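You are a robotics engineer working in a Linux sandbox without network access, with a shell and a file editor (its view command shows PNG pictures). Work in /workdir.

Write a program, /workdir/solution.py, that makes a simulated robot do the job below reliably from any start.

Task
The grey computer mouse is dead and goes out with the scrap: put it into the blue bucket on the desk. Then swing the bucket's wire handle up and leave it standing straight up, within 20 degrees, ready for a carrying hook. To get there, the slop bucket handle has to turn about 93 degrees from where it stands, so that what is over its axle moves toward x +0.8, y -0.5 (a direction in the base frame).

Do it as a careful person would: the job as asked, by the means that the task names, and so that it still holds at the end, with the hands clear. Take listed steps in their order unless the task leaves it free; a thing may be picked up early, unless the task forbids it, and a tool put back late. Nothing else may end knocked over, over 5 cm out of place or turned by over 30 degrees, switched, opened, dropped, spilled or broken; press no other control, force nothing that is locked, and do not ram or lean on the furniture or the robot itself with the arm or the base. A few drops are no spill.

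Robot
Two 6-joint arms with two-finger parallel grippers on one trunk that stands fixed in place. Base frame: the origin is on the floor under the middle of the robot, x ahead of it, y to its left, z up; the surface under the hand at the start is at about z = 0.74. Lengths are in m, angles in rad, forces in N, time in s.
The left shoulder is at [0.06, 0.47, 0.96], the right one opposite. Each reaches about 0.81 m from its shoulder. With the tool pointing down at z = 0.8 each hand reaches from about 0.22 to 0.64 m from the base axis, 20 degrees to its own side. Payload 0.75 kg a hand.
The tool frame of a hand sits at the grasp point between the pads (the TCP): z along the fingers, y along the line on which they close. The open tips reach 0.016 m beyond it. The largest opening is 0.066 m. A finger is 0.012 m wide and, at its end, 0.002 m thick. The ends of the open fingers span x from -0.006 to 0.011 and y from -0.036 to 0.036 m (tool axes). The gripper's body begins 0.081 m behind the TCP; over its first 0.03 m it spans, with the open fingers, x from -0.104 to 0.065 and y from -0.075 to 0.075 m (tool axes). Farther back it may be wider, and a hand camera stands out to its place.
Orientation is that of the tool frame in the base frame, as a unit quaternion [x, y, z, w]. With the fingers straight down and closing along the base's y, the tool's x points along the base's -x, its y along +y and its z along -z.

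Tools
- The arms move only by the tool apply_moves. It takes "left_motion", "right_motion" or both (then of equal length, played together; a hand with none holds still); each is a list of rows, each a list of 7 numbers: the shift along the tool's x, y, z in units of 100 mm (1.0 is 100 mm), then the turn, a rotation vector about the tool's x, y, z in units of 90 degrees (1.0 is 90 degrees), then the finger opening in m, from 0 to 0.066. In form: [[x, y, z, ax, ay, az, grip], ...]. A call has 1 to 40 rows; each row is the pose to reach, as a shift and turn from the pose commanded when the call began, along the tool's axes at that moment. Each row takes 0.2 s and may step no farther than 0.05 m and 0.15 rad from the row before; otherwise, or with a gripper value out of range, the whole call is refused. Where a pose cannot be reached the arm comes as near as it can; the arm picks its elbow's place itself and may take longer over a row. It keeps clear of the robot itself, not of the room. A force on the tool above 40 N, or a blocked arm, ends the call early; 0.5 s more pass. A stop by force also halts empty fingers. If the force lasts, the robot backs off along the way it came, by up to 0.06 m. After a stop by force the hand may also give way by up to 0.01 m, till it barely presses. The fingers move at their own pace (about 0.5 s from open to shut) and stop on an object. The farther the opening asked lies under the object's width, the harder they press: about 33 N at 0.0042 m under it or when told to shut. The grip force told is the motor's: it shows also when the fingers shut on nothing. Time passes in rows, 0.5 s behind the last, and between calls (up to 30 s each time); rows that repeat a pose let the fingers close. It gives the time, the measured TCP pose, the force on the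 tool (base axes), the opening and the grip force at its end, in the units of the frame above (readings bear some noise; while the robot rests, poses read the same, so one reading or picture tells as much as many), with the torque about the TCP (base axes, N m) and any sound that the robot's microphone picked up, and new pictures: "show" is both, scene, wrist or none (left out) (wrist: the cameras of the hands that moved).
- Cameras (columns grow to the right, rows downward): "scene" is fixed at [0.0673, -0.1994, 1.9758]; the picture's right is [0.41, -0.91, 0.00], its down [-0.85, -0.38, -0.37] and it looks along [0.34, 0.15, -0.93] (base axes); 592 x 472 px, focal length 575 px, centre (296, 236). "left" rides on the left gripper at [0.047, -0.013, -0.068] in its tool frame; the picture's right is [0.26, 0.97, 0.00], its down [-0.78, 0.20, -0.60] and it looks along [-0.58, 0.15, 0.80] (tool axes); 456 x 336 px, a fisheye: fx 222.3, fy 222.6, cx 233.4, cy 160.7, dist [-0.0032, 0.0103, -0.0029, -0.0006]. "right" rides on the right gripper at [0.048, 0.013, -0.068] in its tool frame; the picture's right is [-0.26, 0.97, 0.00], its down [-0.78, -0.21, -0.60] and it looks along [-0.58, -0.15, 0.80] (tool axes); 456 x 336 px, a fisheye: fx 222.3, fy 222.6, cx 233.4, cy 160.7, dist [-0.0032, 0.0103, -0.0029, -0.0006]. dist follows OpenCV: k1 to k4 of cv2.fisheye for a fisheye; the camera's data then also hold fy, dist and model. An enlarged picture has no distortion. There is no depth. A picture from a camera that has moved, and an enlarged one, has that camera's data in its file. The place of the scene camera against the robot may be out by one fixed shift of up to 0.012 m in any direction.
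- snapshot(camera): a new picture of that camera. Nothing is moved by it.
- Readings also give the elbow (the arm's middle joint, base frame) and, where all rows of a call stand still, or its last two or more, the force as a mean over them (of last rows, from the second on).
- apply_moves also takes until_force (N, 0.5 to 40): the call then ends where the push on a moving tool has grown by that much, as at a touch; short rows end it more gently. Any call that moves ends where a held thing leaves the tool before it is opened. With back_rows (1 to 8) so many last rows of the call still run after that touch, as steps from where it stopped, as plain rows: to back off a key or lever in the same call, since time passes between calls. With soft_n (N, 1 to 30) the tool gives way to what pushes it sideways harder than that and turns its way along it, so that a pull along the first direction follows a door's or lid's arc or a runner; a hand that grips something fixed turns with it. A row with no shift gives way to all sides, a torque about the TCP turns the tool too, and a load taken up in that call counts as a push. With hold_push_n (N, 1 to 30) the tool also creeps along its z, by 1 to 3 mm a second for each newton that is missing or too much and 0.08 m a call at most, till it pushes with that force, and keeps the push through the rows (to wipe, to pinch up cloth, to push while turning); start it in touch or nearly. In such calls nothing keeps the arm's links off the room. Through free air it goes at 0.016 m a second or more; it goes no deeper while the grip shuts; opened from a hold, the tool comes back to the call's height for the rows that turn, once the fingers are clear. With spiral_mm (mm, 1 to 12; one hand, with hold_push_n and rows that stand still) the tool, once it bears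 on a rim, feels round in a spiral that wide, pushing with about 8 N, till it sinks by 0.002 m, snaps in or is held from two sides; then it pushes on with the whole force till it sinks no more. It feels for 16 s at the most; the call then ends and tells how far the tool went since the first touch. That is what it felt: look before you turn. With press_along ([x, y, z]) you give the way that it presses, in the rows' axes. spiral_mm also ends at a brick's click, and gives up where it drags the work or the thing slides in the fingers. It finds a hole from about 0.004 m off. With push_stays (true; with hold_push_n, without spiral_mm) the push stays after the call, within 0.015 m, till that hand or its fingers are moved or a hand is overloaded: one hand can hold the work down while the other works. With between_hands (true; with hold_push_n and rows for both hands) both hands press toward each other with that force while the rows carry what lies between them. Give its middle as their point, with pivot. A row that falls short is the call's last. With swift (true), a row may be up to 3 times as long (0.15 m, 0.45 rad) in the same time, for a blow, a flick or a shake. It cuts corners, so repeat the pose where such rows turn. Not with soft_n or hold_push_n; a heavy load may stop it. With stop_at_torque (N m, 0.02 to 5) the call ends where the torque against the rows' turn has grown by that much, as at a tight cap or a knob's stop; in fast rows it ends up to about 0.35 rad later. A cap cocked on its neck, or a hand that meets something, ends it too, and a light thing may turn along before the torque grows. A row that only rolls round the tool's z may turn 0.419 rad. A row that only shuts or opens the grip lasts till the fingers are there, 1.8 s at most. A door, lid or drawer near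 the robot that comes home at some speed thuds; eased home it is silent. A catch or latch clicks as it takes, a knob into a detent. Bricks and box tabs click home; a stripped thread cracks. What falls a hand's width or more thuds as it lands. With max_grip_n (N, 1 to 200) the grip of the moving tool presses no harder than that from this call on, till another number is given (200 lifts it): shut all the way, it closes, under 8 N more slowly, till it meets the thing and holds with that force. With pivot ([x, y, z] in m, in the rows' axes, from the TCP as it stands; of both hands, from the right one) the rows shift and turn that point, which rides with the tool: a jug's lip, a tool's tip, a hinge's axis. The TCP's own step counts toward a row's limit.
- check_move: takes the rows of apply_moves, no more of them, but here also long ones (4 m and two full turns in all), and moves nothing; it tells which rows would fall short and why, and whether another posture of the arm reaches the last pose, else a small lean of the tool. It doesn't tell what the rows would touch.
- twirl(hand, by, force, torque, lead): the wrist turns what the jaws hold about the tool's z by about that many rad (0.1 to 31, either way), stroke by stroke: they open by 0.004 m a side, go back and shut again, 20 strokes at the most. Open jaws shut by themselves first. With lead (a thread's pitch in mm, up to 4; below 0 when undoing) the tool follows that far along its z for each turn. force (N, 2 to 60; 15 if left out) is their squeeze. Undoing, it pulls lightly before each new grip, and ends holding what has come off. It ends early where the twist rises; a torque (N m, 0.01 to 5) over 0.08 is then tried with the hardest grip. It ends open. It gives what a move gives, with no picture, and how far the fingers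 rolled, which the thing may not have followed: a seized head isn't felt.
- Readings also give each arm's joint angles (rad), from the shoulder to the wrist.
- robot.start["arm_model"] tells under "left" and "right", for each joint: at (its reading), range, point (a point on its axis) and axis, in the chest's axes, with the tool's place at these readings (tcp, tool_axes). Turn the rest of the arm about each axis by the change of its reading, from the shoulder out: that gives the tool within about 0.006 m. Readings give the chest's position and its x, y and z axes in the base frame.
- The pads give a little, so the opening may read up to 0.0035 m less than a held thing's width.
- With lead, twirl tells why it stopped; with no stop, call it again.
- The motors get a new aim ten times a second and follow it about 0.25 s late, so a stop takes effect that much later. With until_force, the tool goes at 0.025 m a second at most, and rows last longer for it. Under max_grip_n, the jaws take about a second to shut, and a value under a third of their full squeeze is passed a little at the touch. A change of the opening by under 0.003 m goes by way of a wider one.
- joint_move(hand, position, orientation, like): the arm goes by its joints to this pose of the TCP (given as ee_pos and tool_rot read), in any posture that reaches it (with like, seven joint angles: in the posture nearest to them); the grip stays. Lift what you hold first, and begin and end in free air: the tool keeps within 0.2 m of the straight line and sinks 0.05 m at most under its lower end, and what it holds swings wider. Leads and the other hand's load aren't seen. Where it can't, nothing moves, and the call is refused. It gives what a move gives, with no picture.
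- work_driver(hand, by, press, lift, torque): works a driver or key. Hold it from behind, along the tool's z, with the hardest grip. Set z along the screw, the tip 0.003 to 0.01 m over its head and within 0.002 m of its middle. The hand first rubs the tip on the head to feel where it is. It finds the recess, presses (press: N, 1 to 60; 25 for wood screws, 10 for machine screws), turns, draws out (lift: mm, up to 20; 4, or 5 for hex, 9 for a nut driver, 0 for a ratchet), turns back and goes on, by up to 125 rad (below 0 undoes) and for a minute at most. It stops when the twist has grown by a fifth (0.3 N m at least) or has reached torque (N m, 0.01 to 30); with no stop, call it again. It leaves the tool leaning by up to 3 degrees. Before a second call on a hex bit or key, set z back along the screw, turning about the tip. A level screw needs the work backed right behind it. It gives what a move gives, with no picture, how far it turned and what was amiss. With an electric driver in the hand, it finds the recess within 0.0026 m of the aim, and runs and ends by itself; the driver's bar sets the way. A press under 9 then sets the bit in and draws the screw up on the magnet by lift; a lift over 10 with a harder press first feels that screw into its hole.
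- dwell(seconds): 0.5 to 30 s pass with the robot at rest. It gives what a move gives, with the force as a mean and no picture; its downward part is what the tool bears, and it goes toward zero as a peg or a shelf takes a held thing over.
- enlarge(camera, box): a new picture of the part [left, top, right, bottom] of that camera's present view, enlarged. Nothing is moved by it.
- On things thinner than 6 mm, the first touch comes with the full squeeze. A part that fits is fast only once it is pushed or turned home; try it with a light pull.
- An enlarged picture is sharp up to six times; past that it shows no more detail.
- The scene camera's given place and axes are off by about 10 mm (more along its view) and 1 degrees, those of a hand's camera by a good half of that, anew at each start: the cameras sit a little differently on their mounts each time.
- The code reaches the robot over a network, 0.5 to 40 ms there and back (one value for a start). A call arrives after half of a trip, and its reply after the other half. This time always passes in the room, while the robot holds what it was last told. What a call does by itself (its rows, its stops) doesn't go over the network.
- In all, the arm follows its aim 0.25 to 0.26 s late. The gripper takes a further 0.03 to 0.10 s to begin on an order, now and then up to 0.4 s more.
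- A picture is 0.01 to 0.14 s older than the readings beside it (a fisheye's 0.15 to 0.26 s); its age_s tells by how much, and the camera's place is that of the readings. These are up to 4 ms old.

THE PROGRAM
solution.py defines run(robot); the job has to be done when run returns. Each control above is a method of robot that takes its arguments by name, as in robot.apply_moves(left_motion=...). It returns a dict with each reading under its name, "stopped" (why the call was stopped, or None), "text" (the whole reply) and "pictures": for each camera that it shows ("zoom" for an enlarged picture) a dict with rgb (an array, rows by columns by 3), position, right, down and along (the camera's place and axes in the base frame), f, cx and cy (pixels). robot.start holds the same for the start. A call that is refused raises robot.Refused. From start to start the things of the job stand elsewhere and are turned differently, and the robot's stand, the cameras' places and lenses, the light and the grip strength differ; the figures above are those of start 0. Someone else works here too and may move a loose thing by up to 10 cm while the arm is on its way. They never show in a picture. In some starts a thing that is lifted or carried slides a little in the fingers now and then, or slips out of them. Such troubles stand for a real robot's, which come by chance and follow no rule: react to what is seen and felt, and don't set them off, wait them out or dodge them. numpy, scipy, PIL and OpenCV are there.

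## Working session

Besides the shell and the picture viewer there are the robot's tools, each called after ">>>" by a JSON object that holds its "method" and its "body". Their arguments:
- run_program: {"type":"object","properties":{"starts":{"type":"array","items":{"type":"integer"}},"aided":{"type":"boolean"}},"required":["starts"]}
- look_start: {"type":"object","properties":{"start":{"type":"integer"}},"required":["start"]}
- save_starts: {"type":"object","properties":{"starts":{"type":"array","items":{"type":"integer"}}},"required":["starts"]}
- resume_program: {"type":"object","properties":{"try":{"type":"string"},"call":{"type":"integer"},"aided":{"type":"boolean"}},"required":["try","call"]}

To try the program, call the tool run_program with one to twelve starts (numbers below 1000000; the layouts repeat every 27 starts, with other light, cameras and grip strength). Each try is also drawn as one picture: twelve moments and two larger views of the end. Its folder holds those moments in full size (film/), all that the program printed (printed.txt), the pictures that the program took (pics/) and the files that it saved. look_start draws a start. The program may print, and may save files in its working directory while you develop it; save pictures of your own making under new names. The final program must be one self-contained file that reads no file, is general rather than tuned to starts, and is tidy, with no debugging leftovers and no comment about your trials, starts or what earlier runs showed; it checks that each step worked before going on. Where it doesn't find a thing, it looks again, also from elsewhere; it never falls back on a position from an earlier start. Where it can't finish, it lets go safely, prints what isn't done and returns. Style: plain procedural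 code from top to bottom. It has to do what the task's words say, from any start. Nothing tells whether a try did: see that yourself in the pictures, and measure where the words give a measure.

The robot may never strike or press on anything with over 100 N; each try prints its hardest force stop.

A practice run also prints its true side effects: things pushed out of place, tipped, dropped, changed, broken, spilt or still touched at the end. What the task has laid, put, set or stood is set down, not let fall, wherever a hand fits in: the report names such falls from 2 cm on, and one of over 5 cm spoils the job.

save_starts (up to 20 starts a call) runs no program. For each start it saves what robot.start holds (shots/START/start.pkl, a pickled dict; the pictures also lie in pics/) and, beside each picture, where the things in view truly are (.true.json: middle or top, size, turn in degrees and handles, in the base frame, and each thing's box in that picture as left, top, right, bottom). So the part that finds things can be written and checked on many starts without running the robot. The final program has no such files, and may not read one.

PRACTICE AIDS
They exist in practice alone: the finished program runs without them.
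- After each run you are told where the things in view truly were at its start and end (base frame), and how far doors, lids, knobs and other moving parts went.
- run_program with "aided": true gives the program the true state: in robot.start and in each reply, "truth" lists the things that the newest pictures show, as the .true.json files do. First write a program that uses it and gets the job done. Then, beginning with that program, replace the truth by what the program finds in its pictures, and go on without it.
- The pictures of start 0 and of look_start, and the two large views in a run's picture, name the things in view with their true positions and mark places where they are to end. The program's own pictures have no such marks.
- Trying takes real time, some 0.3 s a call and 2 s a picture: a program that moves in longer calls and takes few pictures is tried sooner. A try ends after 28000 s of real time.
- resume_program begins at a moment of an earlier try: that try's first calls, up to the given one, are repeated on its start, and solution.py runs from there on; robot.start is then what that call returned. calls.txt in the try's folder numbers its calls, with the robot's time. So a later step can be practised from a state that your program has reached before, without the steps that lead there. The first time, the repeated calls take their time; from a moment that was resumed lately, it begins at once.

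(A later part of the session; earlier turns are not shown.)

```bash
cd /workdir && cat dev/parts/24_belief.py dev/parts/26_clear.py
```

```text
# ---------------------------------------------------------------- what is believed, and how surely

# The unknowns, with how far off each may be at first. An arm's joints are off by a steady part and by
# a part ("play") that changes with the posture; cameras by a shift and a turn in their own axes.
DOUBT = {
    "desk": [0.1, 0.3],
    "bucket": [0.3, 0.3, 0.01],
    "handle": [0.02],
    "mouse": [0.3, 0.3, 0.0015, 3.0, 0.015, 0.015],
    "scene camera": [0.008, 0.008, 0.014, 0.011, 0.011, 0.011],
    **{hand + part: doubt for hand in HANDS for part, doubt in (
        ("", [0.014, 0.022, 0.03, 0.045, 0.05, 0.05]),
        (" play", [0.004, 0.005, 0.007, 0.008, 0.008, 0.008]),
        (" camera", [0.004, 0.004, 0.007, 0.008, 0.008, 0.008]))},
}
ENDS = np.cumsum([len(doubt) for doubt in DOUBT.values()])
SLOT = {name: slice(end - len(doubt), end) for (name, doubt), end in zip(DOUBT.items(), ENDS)}


def chain(a, b):
    """The pose b, given in the frame a."""
    return a[0] + (a[1] @ b[0][..., None])[..., 0], a[1] @ b[1]


def inverse(a):
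    return -a[1].T @ a[0], a[1].T


def camera_pose(picture):
    return np.array(picture["position"]), Rotation.from_matrix(
        np.column_stack([picture[k] for k in ("right", "down", "along")])).as_matrix()


def frame(world, name, state=None):
    """Origin and axes of a thing, a hand or a camera, by the believed state or by other states."""
    state = world["state"] if state is None else state
    v = state[..., SLOT[name]]
    if name in HANDS:
        return tool_pose(name, world[name]["read"] + v + state[..., SLOT[name + " play"]])
    if name.endswith("camera"):
        mounted = chain(world[name], (v[..., :3], spin(v[..., 3:])))
        return mounted if name == "scene camera" else chain(frame(world, name.split()[0], state), mounted)
    if name == "mouse":
        axes = turn(2, v[..., 3]) @ turn(0, v[..., 4]) @ turn(1, v[..., 5])
        pose = v[..., :3] - axes @ PINCH, axes
        return chain(frame(world, world["holder"], state), pose) if world["holder"] else pose
    if name == "handle":
        return chain(frame(world, "bucket", state), (AXLE_HEIGHT * UP, turn(1, -v[..., 0])))
    return v[..., :2] @ np.eye(2, 3), turn(2, v[..., 2] if name == "bucket" else 0 * v[..., 0])


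def other_hand(hand):
    return HANDS[hand == "left"]


def joint_error(world, hand):
    return world["state"][SLOT[hand]] + world["state"][SLOT[hand + " play"]]


def joints(world, hand):
    """The angles at which an arm's joints are believed to stand."""
    return world[hand]["read"] + joint_error(world, hand)


def load_of(world, hand):
    """The mouse's pose in the tool frame, if that hand holds it."""
    return chain(inverse(frame(world, hand)), frame(world, "mouse")) if world["holder"] == hand else None


def loosened(cover, name, doubt):
    """The covariance with more doubt about one of the unknowns."""
    cover = cover.copy()
    cover[SLOT[name], SLOT[name]] += np.diag(np.square(doubt))
    return cover


def assume(world, name, values, doubt):
    """Begin anew with one of the unknowns."""
    world["state"][SLOT[name]] = values
    world["cover"][SLOT[name], :] = world["cover"][:, SLOT[name]] = 0
    world["cover"] = loosened(world["cover"], name, doubt)


def pixels(picture, eye, points):
    x, y, z = np.moveaxis((points - eye[0][..., None, :]) @ eye[1], -1, 0)
    if picture.get("model") == "fisheye":
        off = np.hypot(x, y) + 1e-9
        angle = np.arctan2(off, z)
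        scale = angle * np.polyval([*picture["dist"][::-1], 1], np.minimum(angle, 1.5) ** 2) / off
    else:
        scale = 1 / np.maximum(z, 1e-3)
    return np.stack([picture["cx"] + picture["f"] * scale * x, picture["cy"] + picture.get("fy", picture["f"]) * scale * y], -1)


def sighted(world, picture, thing, points, state):
    """The pixels of points that are given in a thing's own frame."""
    origin, axes = frame(world, thing, state)
    eye = frame(world, picture["camera"] + " camera", state)
    return pixels(picture, eye, origin[..., None, :] + points @ np.swapaxes(axes, -1, -2))


def outline(world, picture, thing, state):
    """The edges that a thing would show: their points, pixels, outward normals and contrasts, and pixels per metre."""
    camera = picture["camera"]
    eye, (origin, axes) = frame(world, camera + " camera", state), frame(world, thing, state)
    spacing = 1.5 * GRAIN[thing]
    if thing == "desk":
        rows = np.pad(np.hstack(dotted(DESK_LINES, spacing)), ((0, 0), (0, 1)))
    else:
        rows = silhouette(parts_of(world, thing), (eye[0] - origin) @ axes, spacing)
    if thing == "handle":
        rows = np.vstack([rows, wire_outline((eye[0] - origin) @ axes, spacing)])
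    points = origin + rows[:, :3] @ axes.T
    at = pixels(picture, eye, points)
    normals = unit(pixels(picture, eye, points + 1e-4 * rows[:, 3:6] @ axes.T) - at)[:, ::-1] * [1, -1]
    height, width = picture["clear"].shape
    shown = picture["clear"][np.clip(at[:, 1], 0, height - 1).astype(int), np.clip(at[:, 0], 0, width - 1).astype(int)]
    if thing in HANDS:
        shown = rows[:, 2] > FINGER_ROOT[:, 2].max()
    elif thing != "bucket":
        centre, turned = frame(world, "bucket", state)
        shown &= past_bucket((points - centre) @ turned, (eye[0] - centre) @ turned)
    return {"thing": thing, "points": rows[shown, :3], "at": at[shown], "normals": normals[shown], "contrast": rows[shown, 6],
            "scale": picture["f"] / np.linalg.norm(np.vstack([points, origin]).mean(0) - eye[0]), "whole": len(rows)}


def settle(world, picture, marks, state, cover):
    """The state that best fits both the belief and the edges found, its covariance, and what misfit is left."""
    trust = np.linalg.inv(cover)
    for _ in range(3):
        trials = state + 1e-5 * np.eye(len(state) + 1, len(state))
        misfit = np.hstack([np.sum((sighted(world, picture, m["thing"], m["points"], trials) - m["found"]) * m["normals"], -1) / m["blur"]
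                            for m in marks])
        slope, misfit = (misfit[:-1] - misfit[-1]) / 1e-5, misfit[-1]
        share = np.hstack([m["weight"] * min(1.0, 12 / (m["weight"].sum() + 1)) for m in marks])
        weight = share / (1 + misfit ** 2)
        sharpness = trust + (slope * weight) @ slope.T
        state = state - np.linalg.solve(sharpness, trust @ (state - world["state"]) + slope @ (weight * misfit))
    change = state - world["state"]
    return state, np.linalg.inv(sharpness), change @ trust @ change + share @ np.log1p(misfit ** 2)


# ---------------------------------------------------------------- finding things in pictures

def prepared(world, camera, picture):
    """A picture with a mask of what the robot itself does not hide."""
    picture = dict(picture, camera=camera)
    eye = frame(world, camera + " camera")
    clear = np.zeros(picture["rgb"].shape[:2], np.uint8)
    clear[3:-3, 3:-3] = 1
    for hand in HANDS:
        if hand == camera:
            for part in finger_parts(FINGER_TIP, world[hand]["width"]) + finger_parts(FINGER_ROOT, world[hand]["width"]):
                rim = cv2.convexHull(sighted(world, picture, hand, dotted(part["ends"], 0.002)[0], None).astype(np.int32))
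                cv2.polylines(cv2.fillConvexPoly(clear, rim, 0), [rim], True, 0, 7)
        else:
            for centre, radius in zip(*arm_balls(hand, joints(world, hand))):
                if (centre - eye[0]) @ eye[1][:, 2] > 0.05:
                    u, v = pixels(picture, eye, centre[None])[0]
                    cv2.circle(clear, (int(u), int(v)), int(picture["f"] * (radius + 0.012) / np.linalg.norm(centre - eye[0])), 0, -1)
    if camera == "scene":
        shelf = SHELF_FRONT + frame(world, "desk")[0][0]
        for slab in (grid([shelf, shelf + 0.4], [-0.8, 1.0], [SHELF_TOP]), grid([-0.1, BEAM_FRONT], [-0.6, 0.6], [BEAM_TOP])):
            cv2.fillConvexPoly(clear, cv2.convexHull(pixels(picture, eye, slab).astype(np.int32)), 0)
    else:
        clear &= cv2.circle(np.zeros_like(clear), (int(picture["cx"]), int(picture["cy"])), int(1.04 * picture["f"]), 1, -1)
    picture["clear"] = clear > 0
    return picture


def slopes(picture, thing, blur):
    """The picture's gradient, in units of the least that counts as an edge: of blueness for the bucket, else of brightness."""
    rgb = cv2.GaussianBlur(picture["rgb"].astype(np.float32), (0, 0), blur)
    grey = rgb.mean(2)
    patch = (int(8 * blur) | 1,) * 2
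    light = cv2.blur(grey, patch)
    tone, gain = grey, float(blur) / 0.012 / np.minimum(light + 20, 235 - 0.6 * light)    # highlights lose contrast
    if thing == "bucket":
        blue = (rgb[..., 2] - rgb[..., 0]) / (rgb[..., 2] + 15)
        cast = np.median(blue[np.abs(blue) < 0.25])
        tone = rgb[..., 2] * (1 - cast) - rgb[..., 0]
        gain *= 0.4 * np.clip((0.22 + cast - cv2.erode(blue, np.ones(patch))) / 0.08, 0, 1)
    return np.dstack(np.gradient(tone)[::-1]) * gain[..., None]


def seek(world, picture, thing, states, reach):
    """Shift a thing's outline over the picture, by up to `reach` (m), for each of these states: (score, state, edges), best first."""
    drawn = [(state, outline(world, picture, thing, state)) for state in states]
    cell = max(GRAIN[thing] * drawn[0][1]["scale"], 1.0)
    g = slopes(picture, thing, max(0.7, 0.35 * cell))
    size = np.linalg.norm(g, axis=2)
    u, v = np.moveaxis(g / (size[..., None] + 1e-6), -1, 0)
    field = np.dstack([u, v, u * u - v * v, 2 * u * v]) * (size ** 2 / (size ** 2 + 1))[..., None]
    field = cv2.GaussianBlur(cv2.resize(field, None, fx=1 / cell, fy=1 / cell, interpolation=cv2.INTER_AREA), (0, 0), 0.7)
    span = int(reach * drawn[0][1]["scale"] / cell)
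    finds = []
    for state, edges in drawn:
        if len(edges["at"]) < 12:
            continue
        cells = np.round((edges["at"] + 0.5) / cell - 0.5).astype(int)
        corner, (u, v), sign = cells.min(0), edges["normals"].T, edges["contrast"]
        stamp = np.zeros((*(cells.max(0) - corner + 1)[::-1], 4), np.float32)
        even = 1 - 0.4 * np.abs(sign)
        np.add.at(stamp, tuple((cells - corner).T[::-1]), np.column_stack([-0.6 * sign * u, -0.6 * sign * v, even * (u * u - v * v), even * 2 * u * v]))
        window = cv2.warpAffine(field, np.column_stack([np.eye(2), span - corner]), (stamp.shape[1] + 2 * span, stamp.shape[0] + 2 * span))
        _, score, _, where = cv2.minMaxLoc(cv2.matchTemplate(window, stamp, cv2.TM_CCORR))
        edges["found"] = edges["at"] + (np.array(where) - span) * cell
        finds.append((score / np.sqrt(len(cells) * edges["whole"]), state, edges))
    return sorted(finds, key=lambda find: -find[0])


def match(gradient, edges, blur):
    """Look across each expected edge for the real one, about `blur` pixels off."""
    steps = np.linspace(-2.5, 2.5, 21) * max(blur, 1.0)
    spots = (edges["at"][:, None] + steps[:, None] * edges["normals"][:, None]).astype(np.float32)
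    g = cv2.remap(gradient, spots, None, cv2.INTER_LINEAR)
    across = np.sum(g * edges["normals"][:, None], -1)
    across = np.where(edges["contrast"][:, None] == 0, np.abs(across), np.maximum(-across * edges["contrast"][:, None], 0))
    worth = (across ** 2 / (np.sum(g * g, -1) + 1e-6)) ** 4 * across ** 2 / (across ** 2 + 1)
    before, here, after = across[:, :-2], across[:, 1:-1], across[:, 2:]
    worth = worth[:, 1:-1] * (here >= before) * (here > after)
    best = np.arange(len(g)), np.argmax(worth * here ** 0.3 * np.exp(-0.25 * (steps[1:-1] / steps[14]) ** 2), 1)
    part = 0.5 * (before - after)[best] / np.minimum((before - 2 * here + after)[best], -1e-6)
    off = steps[1:-1][best[1]] + np.clip(part, -0.5, 0.5) * (steps[1] - steps[0])
    return dict(edges, found=edges["at"] + off[:, None] * edges["normals"], weight=worth[best], blur=blur, off=off)


def borne(edges):
    """How well each matched edge point bears the outline out, from 0 to 1."""
    return edges["weight"] * np.exp(-0.25 * (edges["off"] / edges["blur"]) ** 2)


def refine(world, picture, find, cover):
    """Fit a find to the picture's edges: the share of its outline that is borne out, the state and the matched edges."""
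    _, state, edges = find
    grain = max(GRAIN[edges["thing"]] * edges["scale"], 1.0)
    gradient = slopes(picture, edges["thing"], max(0.7, 0.25 * grain))
    pins = [dict(edges, normals=np.tile(way, (len(edges["at"]), 1)), weight=np.full(len(edges["at"]), 1e4), blur=2 * grain)
            for way in np.eye(2)]
    for _ in range(2):
        state = settle(world, picture, pins, state, cover)[0]
    for share in (1.5, 1.0, 0.7, 0.5, 0.35, 0.3):
        edges = outline(world, picture, edges["thing"], state)
        if len(edges["at"]) < 12 or edges["scale"] < 0.6 * find[2]["scale"]:
            return 0.0, state, edges
        edges = match(gradient, edges, max(share * grain, 0.6))
        state = settle(world, picture, [edges], state, cover)[0]
    return borne(edges).sum() / max(len(edges["at"]), IN_VIEW[edges["thing"]] * edges["whole"]), state, edges


def guessed(world, name, values):
    """States like the believed one, but for these values of one unknown."""
    states = np.tile(world["state"], (len(values), 1))
    states[:, SLOT[name]] = values
    return states


def grid(*axes):
    return np.stack(np.meshgrid(*axes, indexing="ij"), -1).reshape(-1, len(axes))


def believe(world, picture, marks, state, loose):
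    """Take matched edges into the belief; as a thing that was moved, if they do not agree with what was known."""
    still, moved = (settle(world, picture, marks, state, cover) for cover in (world["cover"], loose))
    world["state"], world["cover"], _ = still if still[2] < moved[2] + 12 else moved


# ---------------------------------------------------------------- keeping clear

def within(world, thing, points):
    """The points' x, y and z in a thing's own frame."""
    origin, axes = frame(world, thing)
    return np.moveaxis((points - origin) @ axes, -1, 0)


def furniture_distance(world, points):
    x, y, z = within(world, "desk", points)
    off = y - MONITOR_CENTRE[1]
    screen = np.maximum(MONITOR_RADIUS - np.hypot(x - MONITOR_CENTRE[0], np.clip(off, -MONITOR_HALF, MONITOR_HALF)), 0.6 - x)
    square = np.maximum(screen, 0) ** 2 + np.maximum(np.abs(off) - MONITOR_HALF, 0) ** 2
    for box in FURNITURE:
        square = np.minimum(square, sum((v - np.clip(v, low, high)) ** 2 for v, (low, high) in zip((x, y, z), box)))
    return np.minimum(np.sqrt(square), np.hypot(np.maximum(points[..., 0] - BEAM_FRONT, 0), np.maximum(z - BEAM_TOP, 0)))


def desk_distance(world, points):
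    return points[..., 2] - DESK_TOP


def desk_under(world, points):
    """How far these points are from leaving the open part of the desk."""
    x, y, _ = within(world, "desk", points)
    return np.min([x - np.interp(np.abs(y), CUT_OUT[:, 1], CUT_OUT[:, 0]), 0.66 - x, 0.62 - np.abs(y)], 0)


def bucket_distance(world, points):
    x, y, z = within(world, "bucket", points)
    r, wall = np.hypot(x, y), np.interp(z, [DESK_TOP, BUCKET_TOP], [FOOT_RADIUS, MOUTH_RADIUS]) - 0.002
    lip = np.hypot(r - (RIM_RADIUS - 0.005), z - (BUCKET_TOP - 0.005)) - 0.005
    return np.minimum(np.hypot(r - wall, np.maximum(z - BUCKET_TOP, 0)) - 0.003, lip)


def handle_distance(world, points):
    out, along, across = within(world, "handle", points)
    wire = np.hypot(np.hypot(np.maximum(out, 0), along) - WIRE_RADIUS, np.hypot(across, np.minimum(out, 0))) - WIRE_THICK
    grip = np.hypot(np.hypot(out - WIRE_RADIUS, across), np.maximum(np.abs(along) - GRIP_HALF + GRIP_THICK, 0))
    return np.minimum(wire, grip - GRIP_THICK)


def ball_distance(points, centres, radii):
    square = np.sum(points ** 2, -1)[..., None] - 2 * points @ centres.T + np.sum(centres ** 2, -1)
    return (np.sqrt(np.abs(square)) - radii).min(-1)


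def mouse_distance(world, points):
    origin, axes = frame(world, "mouse")
    return ball_distance(points, origin + MOUSE_BALLS[:, :3] @ axes.T, MOUSE_BALLS[:, 3])


OBSTACLES = {"furniture": furniture_distance, "desk": desk_distance, "bucket": bucket_distance,
             "handle": handle_distance, "mouse": mouse_distance}


def clearance(world, hand, q, load=None, touch=(), skip=()):
    """The least gap (m) round the arm at the postures q, or -1 where it cannot stand so.

    The fingers and their load may touch what `touch` names; what `skip` names is left out."""
    fit = joint_room(q - joint_error(world, hand)) > 0.06
    gap = np.full(fit.shape, -1.0)
    points, radii = arm_balls(hand, q[fit], OPEN, load)
    other = other_hand(hand)
    centres, sizes = arm_balls(other, PARKED[other] if "other arm" in skip else joints(world, other))
    d = ball_distance(points, centres[::3], sizes[::3] + 0.035)
    for name, distance in OBSTACLES.items():
        if name not in skip and not (name == "mouse" and load):
            some = slice(LINK_ENDS[4] if name in touch else None)
            d[:, some] = np.minimum(d[:, some], distance(world, points[:, some]))
    inner, outer = slice(0, LINK_ENDS[1], 2), slice(LINK_ENDS[3], None)
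    own = (np.linalg.norm(points[:, outer, None] - points[:, None, inner], axis=-1) - radii[inner]).min(-1)
    foot = np.linalg.norm(points[:, outer] - SHOULDER[hand] + 0.06 * UP, axis=-1) - 0.11
    d[:, outer] = np.minimum(d[:, outer], np.minimum(own, foot))
    gap[fit] = (d - radii).min(-1)
    return gap


def between(a, b):
    n = int(np.abs((b - a) * [1, 1, 1, 0.4, 0.5, 0.3]).max() / 0.035) + 2
    return a + np.linspace(0, 1, n)[:, None] * (b - a)


def route(world, hand, goal, margin):
    """Postures from where the arm stands to the goal that keep it clear of everything and its load over the desk, or None."""
    start, load = joints(world, hand), load_of(world, hand)
    rng = np.random.default_rng(0)
    weight = np.array([1, 1, 0.8, 0.3, 0.4, 0.2])

    def gaps(q):
        if load is None:
            return clearance(world, hand, q)[None]
        carried = np.array([tool_pose(hand, q)[0], chain(tool_pose(hand, q), load)[0]])
        return np.array([clearance(world, hand, q, load), *(desk_under(world, carried) - 0.15 * desk_distance(world, carried))])

    ends = np.array([start, goal])
    at_ends = gaps(ends)[:, None]

    def free(q):
        eased = at_ends - 0.004 + 0.3 * np.sum(((q[:, None] - ends) * weight) ** 2, -1)
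        return np.all(gaps(q) >= np.minimum(margin, eased.min(-1)), 0)

    if free(between(start, goal)).all():
        return between(start, goal)[1:]
    trees = [([start], [-1]), ([goal], [-1])]
    low, high = np.maximum(ends.min(0) - 0.8, JOINT_LOW), np.minimum(ends.max(0) + 0.8, JOINT_HIGH)
    for k in range(600):
        target, met = rng.uniform(low, high), False
        for reach, (nodes, parents) in zip((12, None), trees[::1 if k % 2 else -1]):
            nearest = np.argmin(np.linalg.norm((np.array(nodes) - target) * weight, axis=1))
            steps = between(nodes[nearest], target)[1:reach]
            count = np.argmin(np.r_[free(steps), False])
            if count == 0:
                break
            target, met = steps[count - 1], reach is None and count == len(steps)
            nodes.append(target)
            parents.append(nearest)
        if met:
            break
    else:
        return None
    halves = []
    for nodes, parents in trees:
        trail = [len(nodes) - 1]
        while parents[trail[-1]] >= 0:
            trail.append(parents[trail[-1]])
        halves.append([nodes[i] for i in trail])
    corners = halves[0][::-1] + halves[1][1:]
    path = np.vstack([between(a, b) for a, b in zip(corners, corners[1:])])
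    for _ in range(80):
        i, j = np.sort(rng.choice(len(path), 2, replace=False))
        cut = between(path[i], path[j])
        if free(cut).all():
            path = np.vstack([path[:i], cut, path[j + 1:]])
    return path[1:]
```

```bash
cd /workdir && cat dev/parts/28_plan.py dev/parts/30_motion.py
```

```text
# ---------------------------------------------------------------- planning

PARKED = {"left": np.array([0.5, -0.7, 1.9, 0.0, 1.7, 0.0]), "right": np.array([0.0, -0.75, 2.25, 0.0, 1.45, 0.0])}
STAND_OFF = 0.08                  # from where a hand takes its first close look
ROOMY = 0.004                     # the least worth at which a plan is not cramped
PRESS = 0.005                     # how far below a surface a load is aimed, so that it surely rests on it
MOUSE_SEAT = DESK_TOP + 0.0015    # between the bare desk and the top of the mouse pad


def optimum(worth, centre, spread, first=1500, rounds=5, count=200):
    """The best worth and values that a narrowing random search finds within centre +- spread."""
    rng = np.random.default_rng(1)
    best, width = np.zeros((1, len(centre))), 1.0
    for n in [first] + [count] * rounds:
        trials = best[rng.integers(len(best), size=n)] + width * rng.uniform(-1, 1, (n, len(centre)))
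        trials = np.vstack([best, np.clip(trials, -1, 1)])
        worths = np.nan_to_num(worth(centre + trials * spread), nan=-9.0)
        best, width = trials[np.argsort(-worths)[:8]], min(0.55 * width, 0.4)
    return worths.max(), centre + best[0] * spread


def ease(q):
    """A cost (m of clearance) for postures near a joint's limit, or so stretched that friction reads as a great force."""
    return 0.06 * np.minimum(joint_room(q) - 0.3, 0) - 0.4 * np.minimum(q[..., 2] - 0.9, 0) ** 2


def hold(tilt, side):
    """The tool's pose in the mouse's frame for a pinch of its buttons; a tilt above 0 leans the hand beyond the nose."""
    axes = turn(1, tilt) @ tool_axes(-UP, np.multiply.outer(np.where(side > 0, 1, -1), [0.0, 1.0, 0.0]))
    rearward = np.multiply.outer(np.minimum(tilt, 0), [0.018, 0.0, -0.005])
    return PINCH + rearward - PAD * axes[..., 2], axes


def backed(pose, by):
    return pose[0] - by * pose[1][..., 2], pose[1]


def pinch_worth(world, hand, mouse, tilt, side):
    """How freely a hand comes to this hold on a mouse that lies so."""
    origin, axes = hold(tilt, side)
    body = origin[:, None] + LINK_BALLS[4][:, :3] @ np.swapaxes(axes, 1, 2)
    over = (ball_distance(body, MOUSE_BALLS[:, :3], MOUSE_BALLS[:, 3]) - LINK_BALLS[4][:, 3]).min(1)
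    q = np.array([posture(hand, *backed(chain(mouse, (origin, axes)), by)) for by in (0.0, STAND_OFF)])
    gap = np.minimum(clearance(world, hand, q, touch=["desk"], skip=["mouse", "other arm"]), over)
    return (np.minimum(gap, 0.035) + ease(q)).min(0) - 0.004 * np.abs(q[1] - q[0]).max(-1) - 0.008 * (side > 0)


def bucket_postures(world, hand, load, v, height):
    """Postures that hold the mouse at a height over the bucket's floor; v is its shift, yaw, roll and pitch."""
    centre = frame(world, "bucket")[0]
    axes = turn(2, bearing(SHOULDER[hand] - centre) + v[..., 2]) @ turn(0, v[..., 3]) @ turn(1, v[..., 4])
    lowest = (axes[..., 2, :] @ MOUSE_SKIN.T).min(-1)
    origin = centre + np.stack([v[..., 0], v[..., 1], BUCKET_FLOOR + height - lowest], -1)
    return posture(hand, *chain((origin, axes), inverse(load)))


def floor_pose(world, hand, load, height, inertia, **effort):
    """How well, and how, a held mouse can be brought so low in the bucket: clear of the wall and as flat as may be."""
    def worth(v):
        q = bucket_postures(world, hand, load, v, height)
        gap = clearance(world, hand, q, load, touch=["desk"], skip=["other arm"])
        rolled = q[:, 5] - joints(world, hand)[5]
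        return np.minimum(gap, 0.02) + 0.3 * ease(q) - 0.008 * v[:, 4] ** 2 - 0.03 * v[:, 3] ** 2 - inertia * rolled ** 2

    return optimum(worth, np.array([0, 0, 0, 0, -0.3]), np.array([0.05, 0.05, np.pi, 0.25, 1.0]), **effort)


def ascent(world, hand, v, bottom, inland):
    """The least gap on the way, and the postures that take the held mouse from its pose v at a height to above the rim.

    `inland` tells how much it matters to keep it level and far from the desk's edge."""
    load = load_of(world, hand)
    path = [bucket_postures(world, hand, load, v, bottom)]
    for height in np.linspace(bottom, BUCKET_TOP - BUCKET_FLOOR + 0.04, 16)[1:]:
        def worth(trials):
            q = bucket_postures(world, hand, load, trials, height)
            gap = clearance(world, hand, np.array([q, (q + path[-1]) / 2]), load, touch=["desk"]).min(0)
            safe = np.minimum(desk_under(world, tool_pose(hand, q)[0]), 0.13) - 0.2 * np.sum(trials[:, 3:] ** 2, -1) + 2 * ease(q)
            return np.minimum(gap, 0.035 - 0.03 * inland) + inland * safe + 0.3 * ease(q) - 0.03 * np.sum((q - path[-1]) ** 2, -1)

        v = optimum(worth, v, np.array([0.015, 0.015, 0.1, 0.08, 0.15]), first=100, rounds=2, count=60)[1]
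        path.append(bucket_postures(world, hand, load, v, height))
    return clearance(world, hand, np.array(path), load, touch=["desk"]).min(), np.array(path)


def plan_hoist(world, hand):
    """The ascent of the held mouse from where it is."""
    (origin, axes), centre = frame(world, "mouse"), frame(world, "bucket")[0]
    angles = Rotation.from_matrix(axes).as_euler("ZXY") - [bearing(SHOULDER[hand] - centre), 0, 0]
    return ascent(world, hand, np.r_[(origin - centre)[:2], angles], origin[2] + (MOUSE_SKIN @ axes[2]).min() - BUCKET_FLOOR, 0.35)


def plan_entry(world, hand, bottom):
    """The least gap on the way, and the postures that take the mouse, held as it is, from above the rim down to a height."""
    v = floor_pose(world, hand, load_of(world, hand), bottom, 0.001, first=6000, rounds=7)[1]
    gap, path = ascent(world, hand, v, bottom, 0.0)
    return gap, path[::-1]


def place_worth(world, pose):
    """How safely the mouse lies at these poses: off the desk's edge, the bucket and the furniture."""
    balls = pose[0][:, None] + MOUSE_BALLS[:, :3] @ np.swapaxes(pose[1], 1, 2)
    gaps = [0.35 * desk_under(world, balls), bucket_distance(world, balls) - 0.02, furniture_distance(world, balls) - 0.02]
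    return np.minimum(np.min(gaps, (0, 2)), 0.035)


def plan_pick(world):
    """Hand, tilt and side for the next pick, and where to set the mouse down; no place if it can go into the bucket.

    Only the nearer arm reaches the bucket's floor, and best with the mouse's nose toward it."""
    mouse, tilts = frame(world, "mouse"), np.radians([-45, -25, 0, 25, 45])
    near = min(HANDS, key=lambda hand: np.linalg.norm(frame(world, "bucket")[0] - SHOULDER[hand]))
    into = {side: [floor_pose(world, near, inverse(hold(tilt, side)), -PRESS, 0.0, rounds=4, count=100)[0] for tilt in tilts]
            for side in (-1, 1)}

    def last_worth(pose, tilt, side):
        entry = np.where(side > 0, np.interp(tilt, tilts, into[1]) - 0.002, np.interp(tilt, tilts, into[-1]))
        worths = np.array([pinch_worth(world, near, pose, tilt, side) - 0.004 * tilt ** 2, 0.015 + np.maximum(entry, -0.06)])
        return 0.8 * worths.min(0) + 0.2 * worths.mean(0)

    def place(v):
        return v[..., 2:4] @ np.eye(2, 3) + MOUSE_SEAT * UP, turn(2, v[..., 4] * np.sign(SHOULDER[near][1]))

    direct, v = optimum(lambda v: last_worth(mouse, v[:, 0], v[:, 1]), np.zeros(2), np.array([0.85, 1]), first=200, rounds=1)
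    plans = [(direct + 0.01, near, *v, None)]
    for hand in HANDS if direct < ROOMY else ():
        def worth(v, blend=0.3):
            first = pinch_worth(world, hand, mouse, v[:, 0], v[:, 1]) - 0.004 * v[:, 0] ** 2
            pose = place(np.where(first[:, None] > -ROOMY, v, np.nan))
            worths = np.array([first, pinch_worth(world, hand, pose, v[:, 0], v[:, 1]), place_worth(world, pose),
                               last_worth(pose, v[:, 5], -1)])
            return (1 - blend) * worths.min(0) + blend * worths.mean(0)

        v = optimum(worth, np.array([-0.08, 0, 0.38, 0.0, 2.2, 0.45]), np.array([0.93, 1, 0.14, 0.3, 0.8, 0.4]), first=8000, rounds=7)[1]
        plans.append((np.nan_to_num(worth(v[None], 0.0)[0], nan=-9.0), hand, v[0], v[1], place(v)))
    return max(plans, key=lambda plan: plan[0])[1:]


def shove_path(mouse, v):
    """Where a shove leaves the mouse, and the tool's poses for it.

    v tells at which bearing round the mouse the fingertips push, how far, and the hand's leans (along, across) and side."""
    touch = heading(v[..., 0]) * [0.05, 0.028, 0]
    way = -unit(heading(v[..., 0]) * [0.028, 0.05, 0])
    length, lean, across = v[..., 1:2], v[..., 2:3], np.cross(UP, way)
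    axes = tool_axes(-UP - np.tan(lean) * way - np.tan(v[..., 3:4]) * across, np.where(v[..., 4:5] > 0, 1, -1) * across)
    pushing = touch - 0.015 * np.maximum(lean, 0) * way + 0.018 * UP - 0.015 * axes[..., 2]
    beside = pushing - 0.012 * way
    above = beside + 0.02 * UP - 0.06 * axes[..., 2]
    angle = length[..., 0] * np.cross(touch, way)[..., 2] / 0.035 ** 2    # pushed off its middle, the mouse turns
    half, whole = (chain(mouse, ((turn(2, t * angle / 2) @ (t * length * way)[..., None])[..., 0], turn(2, t * angle))) for t in (0.5, 1))
    steps = (mouse, above), (mouse, beside), (half, pushing), (whole, pushing), (whole, beside), (whole, above)
    return whole, [chain(pose, (point, axes)) for pose, point in steps]


def plan_shove(world):
    """By which hand and how the mouse is best pushed to where it is easier to take; None if no push helps."""
    mouse = frame(world, "mouse")

    def handy(hand, pose, tilt):
        covered = np.maximum(within(world, "desk", pose[0] + pose[1] @ PINCH)[0] - RISER_FRONT + 0.08, 0)
        return np.fmax(pinch_worth(world, hand, pose, tilt, -1), -0.02) + place_worth(world, pose) - covered

    plans = []
    for hand in HANDS:
        def worth(v):
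            moved, poses = shove_path(mouse, v)
            q = np.array([posture(hand, *pose) for pose in poses])
            q[:, (joint_room(q).min(0) < 0.1) | (np.abs(np.diff(q, axis=0)).max((0, 2)) > 1)] = np.nan
            gap = clearance(world, hand, q, touch=["desk"], skip=["mouse", "other arm"]).min(0)
            cost = 0.1 * v[:, 1] + 0.005 * (v[:, 2] + v[:, 3] ** 2) + np.maximum(0.02 - gap, 0)
            return np.where(gap > 0.005, handy(hand, moved, v[:, 5]) - cost, gap - 2)

        best, v = optimum(worth, np.array([0, 0.065, 0, 0, 0, 0]), np.array([np.pi, 0.04, 0.8, 1.0, 1, 0.85]), first=6000)
        plans.append((best, hand, v))
    best, hand, v = max(plans, key=lambda plan: plan[0])
    now = handy(hand, (mouse[0][None], mouse[1][None]), np.linspace(-0.85, 0.85, 9)).max()
    return (hand, v) if best > now - 0.012 else None


def lifting_axes(world, lift, v):
    """At a lift from the side where the handle lies: the wire's axes (outward, along, onward) and the tool's.

    The stance v tells where on the wire's arc the fingers are (0 at the grip), and the hand's tilt about
    the wire, its swing along the wire and its twist."""
    wire = turn(2, world["state"][SLOT["bucket"]][2] + world["handle side"]) @ turn(1, -lift) @ turn(2, v[..., 0])
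    return wire, wire @ turn(1, -v[..., 1]) @ turn(2, v[..., 2]) @ turn(0, v[..., 3]) @ tool_axes([-1.0, 0.0, 0.0], UP)


def girth(v):
    """The handle's half thickness where the fingers meet it."""
    return np.interp(np.abs(v[..., :1]), [0.24, 0.34], [GRIP_THICK, WIRE_THICK])


def scoop_pose(world, v, rise, deeper=0.0):
    """The tool's pose as its lower fingertip goes from under the lying handle (rise 0) up past the rim (1)."""
    wire, axes = lifting_axes(world, 0.0, v)
    nearer = np.sum(axes @ (FINGER_TIP[0] - FINGER_TIP[2]) * wire[..., 0], -1, keepdims=True) < 0
    corner = np.where(nearer, FINGER_TIP[0], FINGER_TIP[2]) - np.sign(np.cos(v[..., 3:4])) * [0, OPEN / 2, 0]
    height = 0.032 * rise - (0.007 + (girth(v) + 0.012) / np.cos(v[..., 1:2])) * (1 - rise)
    radius = RIM_RADIUS + girth(v) - np.interp(height, [0.019, 0.032], [0.004, 0.009]) - deeper
    tip = frame(world, "handle")[0] + radius * wire[..., 0] + height * UP
    return chain((tip, axes), (-corner, np.eye(3)))


def pushing_pose(world, lift, v, across=0.0):
    """The tool's pose with the handle at this lift lying on the lower finger (across 0), the upper one (1) or between.

    The handle does not slide up a steeply tilted pad, so there it stays near the fingertip."""
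    wire, axes = lifting_axes(world, lift, v)
    slack = OPEN - 2 * girth(v)[..., 0] - 0.024 * np.abs(np.sin(v[..., 3]))
    depth = np.interp(v[..., 1], [0.0, 0.4], [0.022, 0.011]) / np.cos(v[..., 2]) ** 0.7
    seat = np.stack([0.0025 + 0 * slack, np.sign(np.cos(v[..., 3])) * slack * (across - 0.5), 0.015 - depth], -1)
    return chain((frame(world, "handle")[0] + WIRE_RADIUS * wire[..., 0], axes), (-seat, np.eye(3)))


def sweep_pose(world, low, high, share):
    """The tool's pose from where the handle has cleared the rim (share 0) to upright (1), between two stances."""
    first = np.arcsin((0.32 + 0.1 * low[..., 1]) / np.maximum(np.cos(low[..., 0]), 0.55))
    low = low - np.multiply.outer(np.clip(low[..., 1], 0, first), [0, 1, 0, 0])
    return pushing_pose(world, first + share * (np.pi / 2 - first), low + share * (high - low))


def plan_lift(world):
    """How well the handle can be swung up, by which hand, and that hand's low and high stances."""
    def stances(v):
        return v[..., :4], v[..., [0, 4, 5, 6]]

    plans = []
    for hand, twist, (arc, spread) in product(HANDS, (0, np.pi), ((0.0, 0.22), (0.78, 0.33), (-0.78, 0.33))):
        def worth(v):
            under, sweep = scoop_pose(world, v, 0.0), [sweep_pose(world, *stances(v), share) for share in np.linspace(0, 1, 6)]
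            q = np.array([posture(hand, *pose) for pose in (backed(under, STAND_OFF), under, *sweep, backed(sweep[-1], 0.06))])
            q[:, joint_room(q).min(0) < 0.06] = np.nan
            gap = clearance(world, hand, q, touch=["bucket"], skip=["handle", "mouse"])
            awkward = (v - [0, 0.5, 0, twist, -0.2, 0, twist]) ** 2 @ [0.02, 0.02, 0.006, 0.06, 0.004, 0.004, 0.02]
            thin = 1.5 * (GRIP_THICK - girth(v)[:, 0])
            return (np.minimum(gap, 0.03) + 0.6 * ease(q)).min(0) - awkward - thin - 0.004 * np.sum(np.diff(q, axis=0) ** 2, (0, 2))

        best, v = optimum(worth, np.array([arc, 0.35, 0, twist, -0.45, 0, twist]), np.array([spread, 0.55, 1.05, 0.3, 0.55, 1.1, 0.5]),
                          first=3000, rounds=7, count=150)
        plans.append((best, hand, *stances(v)))
    return max(plans, key=lambda plan: plan[0])


def plan_lookout(world, point):
    """How well a hand's camera can be brought to look at a point: the worth, the hand and its posture."""
    plans = []
    for hand in HANDS:
        def stand(v):
            axes = turn(0, v[..., 0]) @ turn(1, v[..., 1]) @ tool_axes(-UP, heading(v[..., 2]))
            return point - v[..., 3:] * (axes @ [-0.35, 0, 0.94]), axes

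        def worth(v):
            q, eye = posture(hand, *stand(v)), chain(stand(v), world[hand + " camera"])[0]
            ray = point + np.linspace(0.1, 1, 12)[:, None, None] * (eye - point)
            view = np.minimum(bucket_distance(world, ray), furniture_distance(world, ray)).min(0)
            return np.minimum(clearance(world, hand, q), 0.05) + ease(q) + 0.5 * np.minimum(view, 0.07) - 0.02 * v[:, 3]

        best, v = optimum(worth, np.array([0, 0, 0, 0.25]), np.array([0.7, 0.7, np.pi, 0.1]))
        plans.append((best, hand, posture(hand, *stand(v))))
    return max(plans, key=lambda plan: plan[0])


# ---------------------------------------------------------------- moving the arms

def note(world, reply):
    """Take in the readings. What was learnt of an arm's play fades as it moves on."""
    for hand in HANDS:
        read = np.delete(reply[hand + "_joint angles"], 2) * JOINT_SIGN[hand]
        keep, play = np.exp(-np.linalg.norm(read - world[hand].get("read", read))), hand + " play"
        world["state"][SLOT[play]] *= keep
        world["cover"][SLOT[play], :] *= keep
        world["cover"][:, SLOT[play]] *= keep
        world["cover"] = loosened(world["cover"], play, np.sqrt(1 - keep ** 2) * np.array(DOUBT[play]))
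        world[hand].update(read=read, width=reply[hand + "_grip_width"])


def rest(world, hand):
    """After a stop, an arm is commanded to where it stands."""
    world[hand].update(aim=tool_pose(hand, world[hand]["read"]), lead=np.zeros(6))


def lever(hand, q):
    """How far the hand's weight stands out from the shoulder; the shoulder's friction grows with it."""
    centre, axes = links(hand, q)[3]
    return np.linalg.norm((centre + 0.06 * axes[:, 0] - SHOULDER[hand])[:2])


def resample(hand, path, step):
    """The path as rows of even pace, with a gentle beginning and end."""
    t = np.linspace(0, len(path) - 1, 20 * len(path) + 200)
    fine = np.column_stack([np.interp(t, np.arange(len(path)), joint) for joint in path.T])
    p, r = tool_pose(hand, fine)
    twist = np.linalg.norm(rotvec(r[1:] @ np.swapaxes(r[:-1], 1, 2)), axis=1)
    cost = np.max([np.linalg.norm(np.diff(p, axis=0), axis=1) / step, twist / min(0.1, 6 * step),
                   np.abs(np.diff(fine, axis=0)).max(1) / 0.12], axis=0)
    run = np.r_[0, np.cumsum(cost)]
    pace = np.r_[0.5, np.ones(max(0, int(np.ceil(run[-1] - 1.3)))), 0.55, 0.25]
    marks = np.cumsum(pace) / pace.sum() * run[-1]
    return np.column_stack([np.interp(marks, run, joint) for joint in fine.T])


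def send(world, hand, positions, axes, **options):
    """Play tool poses as rows. Tells whether they ran without a stop."""
    arm = world[hand]
    for k in range(0, len(positions), 40):
        (p0, r0), p, r = arm["aim"], positions[k:k + 40], axes[k:k + 40]
        rows = np.column_stack([(p - p0) @ r0 * 10, rotvec(r0.T @ r) / (np.pi / 2), np.full(len(p), arm["grip"])])
        reply = world["robot"].apply_moves(**{hand + "_motion": rows.tolist()}, **options)
        note(world, reply)
        arm["aim"] = p[-1], r[-1]
        if reply["stopped"]:
            rest(world, hand)
            return False
    return True


def drive(world, hand, path, step=0.03):
    """Follow postures; the command leads each joint by what friction holds it back."""
    arm = world[hand]
    goals = resample(hand, np.vstack([arm["read"], path - joint_error(world, hand)]), step)
    commands, turned_at, wanted = [], arm["read"].copy(), arm["lead"].copy()
    for goal in np.vstack([goals, goals[-1]]):
        moving = np.abs(goal - turned_at) > 0.003
        full = FRICTION * np.sign(goal - turned_at)
        if full[1] < 0:
            full[1] = -arm["lag"] * lever(hand, goal)
        wanted[moving], turned_at[moving] = full[moving], goal[moving]
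        arm["lead"] = arm["lead"] + np.clip(wanted - arm["lead"], -0.018, 0.018)
        commands.append(np.clip(goal + arm["lead"], JOINT_LOW, JOINT_HIGH))
    if not send(world, hand, *tool_pose(hand, np.array(commands))):
        return False
    arm["lead"] = commands[-1] - arm["read"]
    if np.abs(arm["lead"]).max() > 0.12:
        return repose(world, hand, goals[-1])
    learn(arm, hand, goals[-1], rising=wanted[1] < 0)
    return True


def learn(arm, hand, goal, rising):
    """Put a part of the miss down to the rising shoulder's friction, and a part of the rest to where the command stands."""
    miss = np.clip(arm["read"] - goal, -0.02, 0.02)
    if rising and lever(hand, goal) > 0.25:
        arm["lag"] = np.clip(arm["lag"] + 0.6 * miss[1] / lever(hand, goal), 0.03, 0.15)
        miss[1] = 0.0
    (p0, r0), (p1, r1) = tool_pose(hand, goal), tool_pose(hand, goal + 0.35 * miss)
    arm["aim"] = arm["aim"][0] + p1 - p0, r1 @ r0.T @ arm["aim"][1]


def repose(world, hand, q):
    """Go to a posture by the joints, when the wrist has ended up turned another way than planned."""
    robot, (p, r) = world["robot"], tool_pose(hand, q)
    try:
        reply = robot.joint_move(hand=hand, position=p.tolist(), orientation=Rotation.from_matrix(r).as_quat().tolist(),
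                                 like=np.insert(q * JOINT_SIGN[hand], 2, 0.0).tolist())
    except robot.Refused:
        rest(world, hand)
        return False
    note(world, reply)
    world[hand].update(aim=(p, r), lead=np.clip(q - world[hand]["read"], -0.06, 0.06))
    if reply["stopped"]:
        rest(world, hand)
    return not reply["stopped"]


def glide(world, hand, poses, step=0.015, exact=False):
    """Move the tool in straight lines through these poses; with `exact`, correct until it is at the last."""
    for _ in range(3 if exact else 1):
        path = joints(world, hand)[None]
        for pose in poses:
            path = np.vstack([path, straight(hand, path[-1], *pose)])
            if joint_room(path[1:] - joint_error(world, hand)).min() < 0 or np.abs(np.diff(path, axis=0)).max() > 1.0:
                return False
        if not drive(world, hand, path[1:], step):
            return False
        poses = poses[-1:]
        if np.linalg.norm(frame(world, hand)[0] - poses[0][0]) < 0.0025:
            break
    return True


def fingers(world, hand, opening):
    """Open or shut the fingers with the arm at rest."""
    world[hand]["grip"] = opening
    p, r = world[hand]["aim"]
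    return send(world, hand, np.tile(p, (4, 1)), np.tile(r, (4, 1, 1)))


def back_off(world, hand, by):
    """Draw the fingers straight back, or as far as the arm can."""
    return any(glide(world, hand, [backed(frame(world, hand), share * by)]) for share in (1.0, 0.5))
```

```bash
cd /workdir && cat dev/parts/40_sight.py dev/parts/45_find.py
```

```text
# ---------------------------------------------------------------- looking

# The share of its outline that a picture has to bear out before a thing counts as seen.
SURE = {"mouse": 0.39, "bucket": 0.3, "handle": 0.38, "desk": 0.33, "left": 0.48, "right": 0.48}
SHIFTED = {"mouse": [0.08, 0.08, 0.002, 3.0, 0.02, 0.02], "bucket": [0.08, 0.08, 0.05]}
SLID = [0.006, 0.002, 0.006, 0.06, 0.06, 0.5]
YAWS = np.radians(np.arange(-180, 180, 12))
CAMERAS = ("scene", "scene", "left", "right")    # in the order in which they are tried


def look(world, camera, around=None, span=0.0):
    """A picture with the robot at rest; from the scene camera, it can be enlarged to a span round a point."""
    robot = world["robot"]
    note(world, robot.dwell(seconds=0.5))
    if around is None:
        picture = prepared(world, camera, robot.snapshot(camera=camera)["pictures"][camera])
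        return picture if camera == "scene" else calibrated(world, picture)
    whole, eye = robot.start["pictures"]["scene"], frame(world, "scene camera")
    half = whole["f"] * span / np.linalg.norm(around - eye[0])
    centre = np.clip(pixels(whole, eye, around[None])[0], half, np.array(whole["rgb"].shape[1::-1]) - half)
    box = np.r_[centre - half, centre + half].round().astype(int).tolist()
    return prepared(world, camera, robot.enlarge(camera=camera, box=box)["pictures"]["zoom"])


def may_lie(world, state):
    """Tells whether the mouse can be where this state has it."""
    middle = frame(world, "mouse", state)[0] + 0.02 * UP
    return desk_under(world, middle) > -0.02 and min(furniture_distance(world, middle), bucket_distance(world, middle)) > 0.01


def fits(world, picture, thing, states, reach, cover, count):
    """The best fits of a thing near these states or where it is thought to be, as (quality, state, edges)."""
    finds = seek(world, picture, thing, states, reach)[:count] + seek(world, picture, thing, [world["state"]], 0.006)
    found = (refine(world, picture, find, cover) for find in finds)
    return sorted((fit for fit in found if thing != "mouse" or may_lie(world, fit[1])), key=lambda fit: -fit[0])


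def spot(world, picture, thing, states, reach, loose, count=3, credit=0.0):
    """Take a thing into the belief if the picture shows it near these states. Tells whether it does.

    A fit that lies where the thing was expected may be poorer by `credit`."""
    expected = frame(world, thing)
    for quality, state, edges in fits(world, picture, thing, states, reach, loose, count):
        shift, turned = chain(inverse(expected), frame(world, thing, state))
        if quality + credit * (np.linalg.norm(shift) < 0.03 and np.linalg.norm(rotvec(turned)) < 0.2) > SURE[thing]:
            believe(world, picture, [edges], state, loose)
            return True
    return False


def varied(world, name, *steps):
    """States like the believed one, with one unknown changed by every combination of these steps."""
    return guessed(world, name, world["state"][SLOT[name]] + grid(*steps))


def calibrated(world, picture):
    """Find how a hand's camera sits on its mount, from the open fingers' outlines against the lighter of two backgrounds."""
    hand, steps = picture["camera"], [-0.005, 0.0, 0.005]
    if world[hand]["calibrated"] or world[hand]["width"] < OPEN - 0.003:
        return picture
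    both = dict(picture, rgb=np.maximum(picture["rgb"], world["robot"].start["pictures"][hand]["rgb"]))
    mounts = varied(world, hand + " camera", steps, steps, np.linspace(-0.018, 0.018, 13), [0], [0], [0])
    world[hand]["calibrated"] = spot(world, both, hand, mounts, 0.008, world["cover"], 20)
    return prepared(world, hand, picture)


def support(world, picture, things, states):
    """How well the picture bears out the outlines of these things, for each of these states."""
    scores = np.zeros(len(states))
    for thing in things:
        gradient = slopes(picture, thing, 1.0)
        for k, state in enumerate(states):
            edges = outline(world, picture, thing, state)
            if len(edges["at"]):
                scores[k] += np.sum(borne(match(gradient, edges, 0.0015 * edges["scale"])) - 0.3)
    return scores


def mouse_states(world, steps):
    """States with the mouse turned every way about its middle, and that shifted by these steps."""
    v = grid(steps, steps, [0], YAWS)
    pinches = frame(world, "mouse")[0] + v[:, :3] + turn(2, v[:, 3]) @ PINCH
    return guessed(world, "mouse", np.column_stack([pinches, v[:, 3], np.zeros((len(v), 2))]))


def see_mouse(world, picture, credit=0.1):
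    """Find the mouse near where it is thought to lie, however it is turned."""
    loose = loosened(world["cover"], "mouse", SHIFTED["mouse"])
    spreads = [[0.0]] if picture["camera"] == "scene" else [[0.0], [0.0, -0.045, 0.045, -0.09, 0.09]]
    world["mouse seen"] = any(spot(world, picture, "mouse", mouse_states(world, steps), 0.05, loose, 4 * len(steps), credit)
                              for steps in spreads)
    return world["mouse seen"]


def see_load(world, picture):
    """Measure how the mouse sits between the fingers."""
    world["cover"] = loosened(world["cover"], "mouse", 0.3 * np.array(SLID))
    pivoted = varied(world, "mouse", [0], [0], [0], [0], [0], np.radians(np.arange(-20, 61, 8)) * -1)
    return spot(world, picture, "mouse", pivoted, 0.012, loosened(world["cover"], "mouse", SLID), 4, 0.1)


def see_bucket(world, picture, close=False):
    """Find the bucket near where it is thought to stand. From close by, too little of it shows to tell that it was moved."""
    if close:
        return spot(world, picture, "bucket", [world["state"]], 0.025, loosened(world["cover"], "bucket", [0.006, 0.006, 0]))
    steps = [0.0, -0.06, 0.06]
    return spot(world, picture, "bucket", varied(world, "bucket", steps, steps, [0]), 0.05,
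                loosened(world["cover"], "bucket", SHIFTED["bucket"]), 4)


def handle_states(world, lifts, turns):
    """States with the handle at each of these lifts and the bucket turned on by each of these angles."""
    states = np.repeat(varied(world, "bucket", [0], [0], turns), len(lifts), axis=0)
    states[:, SLOT["handle"]] = grid(turns, lifts)[:, 1:]
    return states


def see_handle(world, picture, lifts):
    """Find the handle at one of these lifts, if need be on a bucket that has turned a little."""
    for turns in ([0.0], [-0.3, -0.2, -0.1, 0.1, 0.2, 0.3]):
        loose = loosened(loosened(world["cover"], "handle", [1.0]), "bucket", [0, 0, max(turns)])
        if spot(world, picture, "handle", handle_states(world, lifts, turns), 0.012, loose, 4):
            return True
    return False


def see_turn(world, picture, lifts):
    """Find from spout and handle how the bucket is turned, with the handle at one of these lifts. Tells whether that is sure."""
    states = handle_states(world, lifts, np.radians(np.arange(-180, 180, 4)))
    scores = support(world, picture, ["bucket", "handle"], states)
    world["state"] = states[np.argmax(scores)]
    world["cover"] = loosened(loosened(world["cover"], "bucket", [0, 0, 0.1]), "handle", [0.02])
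    rivals = frame(world, "handle", states)[1][..., 0] @ frame(world, "handle")[1][:, 0] < np.cos(0.4)
    return see_handle(world, picture, world["state"][SLOT["handle"]]) or scores.max() > scores[rivals].max() + 5


# ---------------------------------------------------------------- getting about and searching

NEAR, LEG = 0.11, 0.15    # a gap that a shifted bucket could close, and how far the hand goes there between two looks


def bucket_moved(world):
    """Tells whether the bucket is seen to stand elsewhere than was thought."""
    before = frame(world, "bucket")[0]
    return see_bucket(world, look(world, "scene")) and np.linalg.norm(frame(world, "bucket")[0] - before) > 0.015


def follow(world, hand, path):
    """Take an arm through these postures; near the bucket it goes leg by leg, with a look before each."""
    load = load_of(world, hand)
    while len(path):
        points, radii = arm_balls(hand, np.vstack([joints(world, hand), path]), OPEN, load)
        near = (bucket_distance(world, points[1:]) - radii).min(1) < NEAR
        far = np.linalg.norm(points[1:, -1] - points[0, -1], axis=1) > LEG
        count = max(np.argmax(np.r_[(near & far)[:-3], False, False, False, True]), 1)
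        if not drive(world, hand, path[:count], 0.02 if load else 0.03):
            return False
        path = path[count:]
        if len(path) and bucket_moved(world):
            return False
    return True


def travel(world, hand, goal):
    """Take an arm to a posture through free air."""
    if clearance(world, hand, goal[None], load_of(world, hand))[0] < 0:
        return False
    routes = (route(world, hand, goal, margin) for margin in (0.04, 0.025, 0.012))
    path = next((path for path in routes if path is not None), None)
    return path is not None and follow(world, hand, path)


def park(world, hand):
    """Take an arm out of the way and out of the scene camera's view of the desk."""
    for _ in range(3):
        if np.abs(joints(world, hand) - PARKED[hand]).max() < 0.15 or travel(world, hand, PARKED[hand]):
            return
    raise Unfinished(f"the {hand} arm finds no free way back")


def peer(world, point):
    """A picture of a place from the hand that can look at it best, or None."""
    worth, hand, q = plan_lookout(world, point)
    if worth < 0.01:
        return None
    park(world, other_hand(hand))
    return look(world, hand) if travel(world, hand, q) else None


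def find_desk(world):
    states = guessed(world, "desk", grid([0.0], np.arange(-0.3, 0.41, 0.1)))
    if not any(spot(world, look(world, camera), "desk", states, 0.1, world["cover"]) for camera in CAMERAS):
        raise Unfinished("the desk is not to be seen")


def find_bucket(world):
    """Find the bucket anywhere on the desk."""
    states = guessed(world, "bucket", grid([0.42], np.arange(-0.6, 0.61, 0.1), [world["state"][SLOT["bucket"]][2]]))
    loose = loosened(world["cover"], "bucket", [0.3, 0.3, 0])
    if not any(spot(world, look(world, camera), "bucket", states, 0.15, loose) for camera in CAMERAS):
        raise Unfinished("the bucket is not to be seen")


def find_handle(world, lifts):
    """Find how the bucket is turned and at which of these lifts its handle is."""
    for _ in range(2):
        picture = look(world, "scene", frame(world, "handle")[0], 0.2)
        if see_bucket(world, picture) and see_turn(world, picture, lifts):
            return
    axle, axes = frame(world, "handle")
    for side in turn(2, np.radians([0, 180, 90, -90])):
        picture = peer(world, axle + 1.1 * WIRE_RADIUS * side @ axes[:, 0])
        if picture is not None and see_bucket(world, picture, close=True) and see_handle(world, picture, lifts):
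            return
    raise Unfinished("the bucket's handle is not to be seen")


def expect_mouse(world, place):
    assume(world, "mouse", [*(place * [1, 1, 0] + MOUSE_SEAT * UP + PINCH), 0, 0, 0], DOUBT["mouse"])
    return frame(world, "mouse")[0] + 0.02 * UP


def find_mouse(world):
    """Search the desk for the mouse, part by part; failing that, look with a hand into the bucket and wherever else it may hide."""
    last, bucket = frame(world, "mouse")[0], frame(world, "bucket")[0]
    parts = frame(world, "desk")[0] + grid([0.45], np.arange(-0.5, 0.51, 0.2), [0.0])
    parts = sorted(parts, key=lambda place: np.linalg.norm(place - last))
    for place in parts:
        picture = look(world, "scene", expect_mouse(world, place), 0.22)
        for quality, state, _ in fits(world, picture, "mouse", mouse_states(world, [0.0, -0.12, 0.12]), 0.07, world["cover"], 12)[:1]:
            world["state"][SLOT["mouse"]] = state[SLOT["mouse"]]
            if quality > 0.3 and see_mouse(world, look(world, "scene", frame(world, "mouse")[0], 0.12), 0.0):
                return
    for place in [last, bucket, *(bucket + 0.19 * heading(np.radians([-90, 90]))), *parts]:
        middle = expect_mouse(world, place)
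        picture = peer(world, middle) if may_lie(world, world["state"]) else None
        if picture is not None and see_mouse(world, picture, 0.0):
            return
    raise Unfinished("the mouse is not to be seen")


def survey(world, lifts=LYING):
    """With the arms out of the way, see how the bucket stands."""
    find_bucket(world)
    for hand in HANDS:
        park(world, hand)
    find_handle(world, lifts)
```

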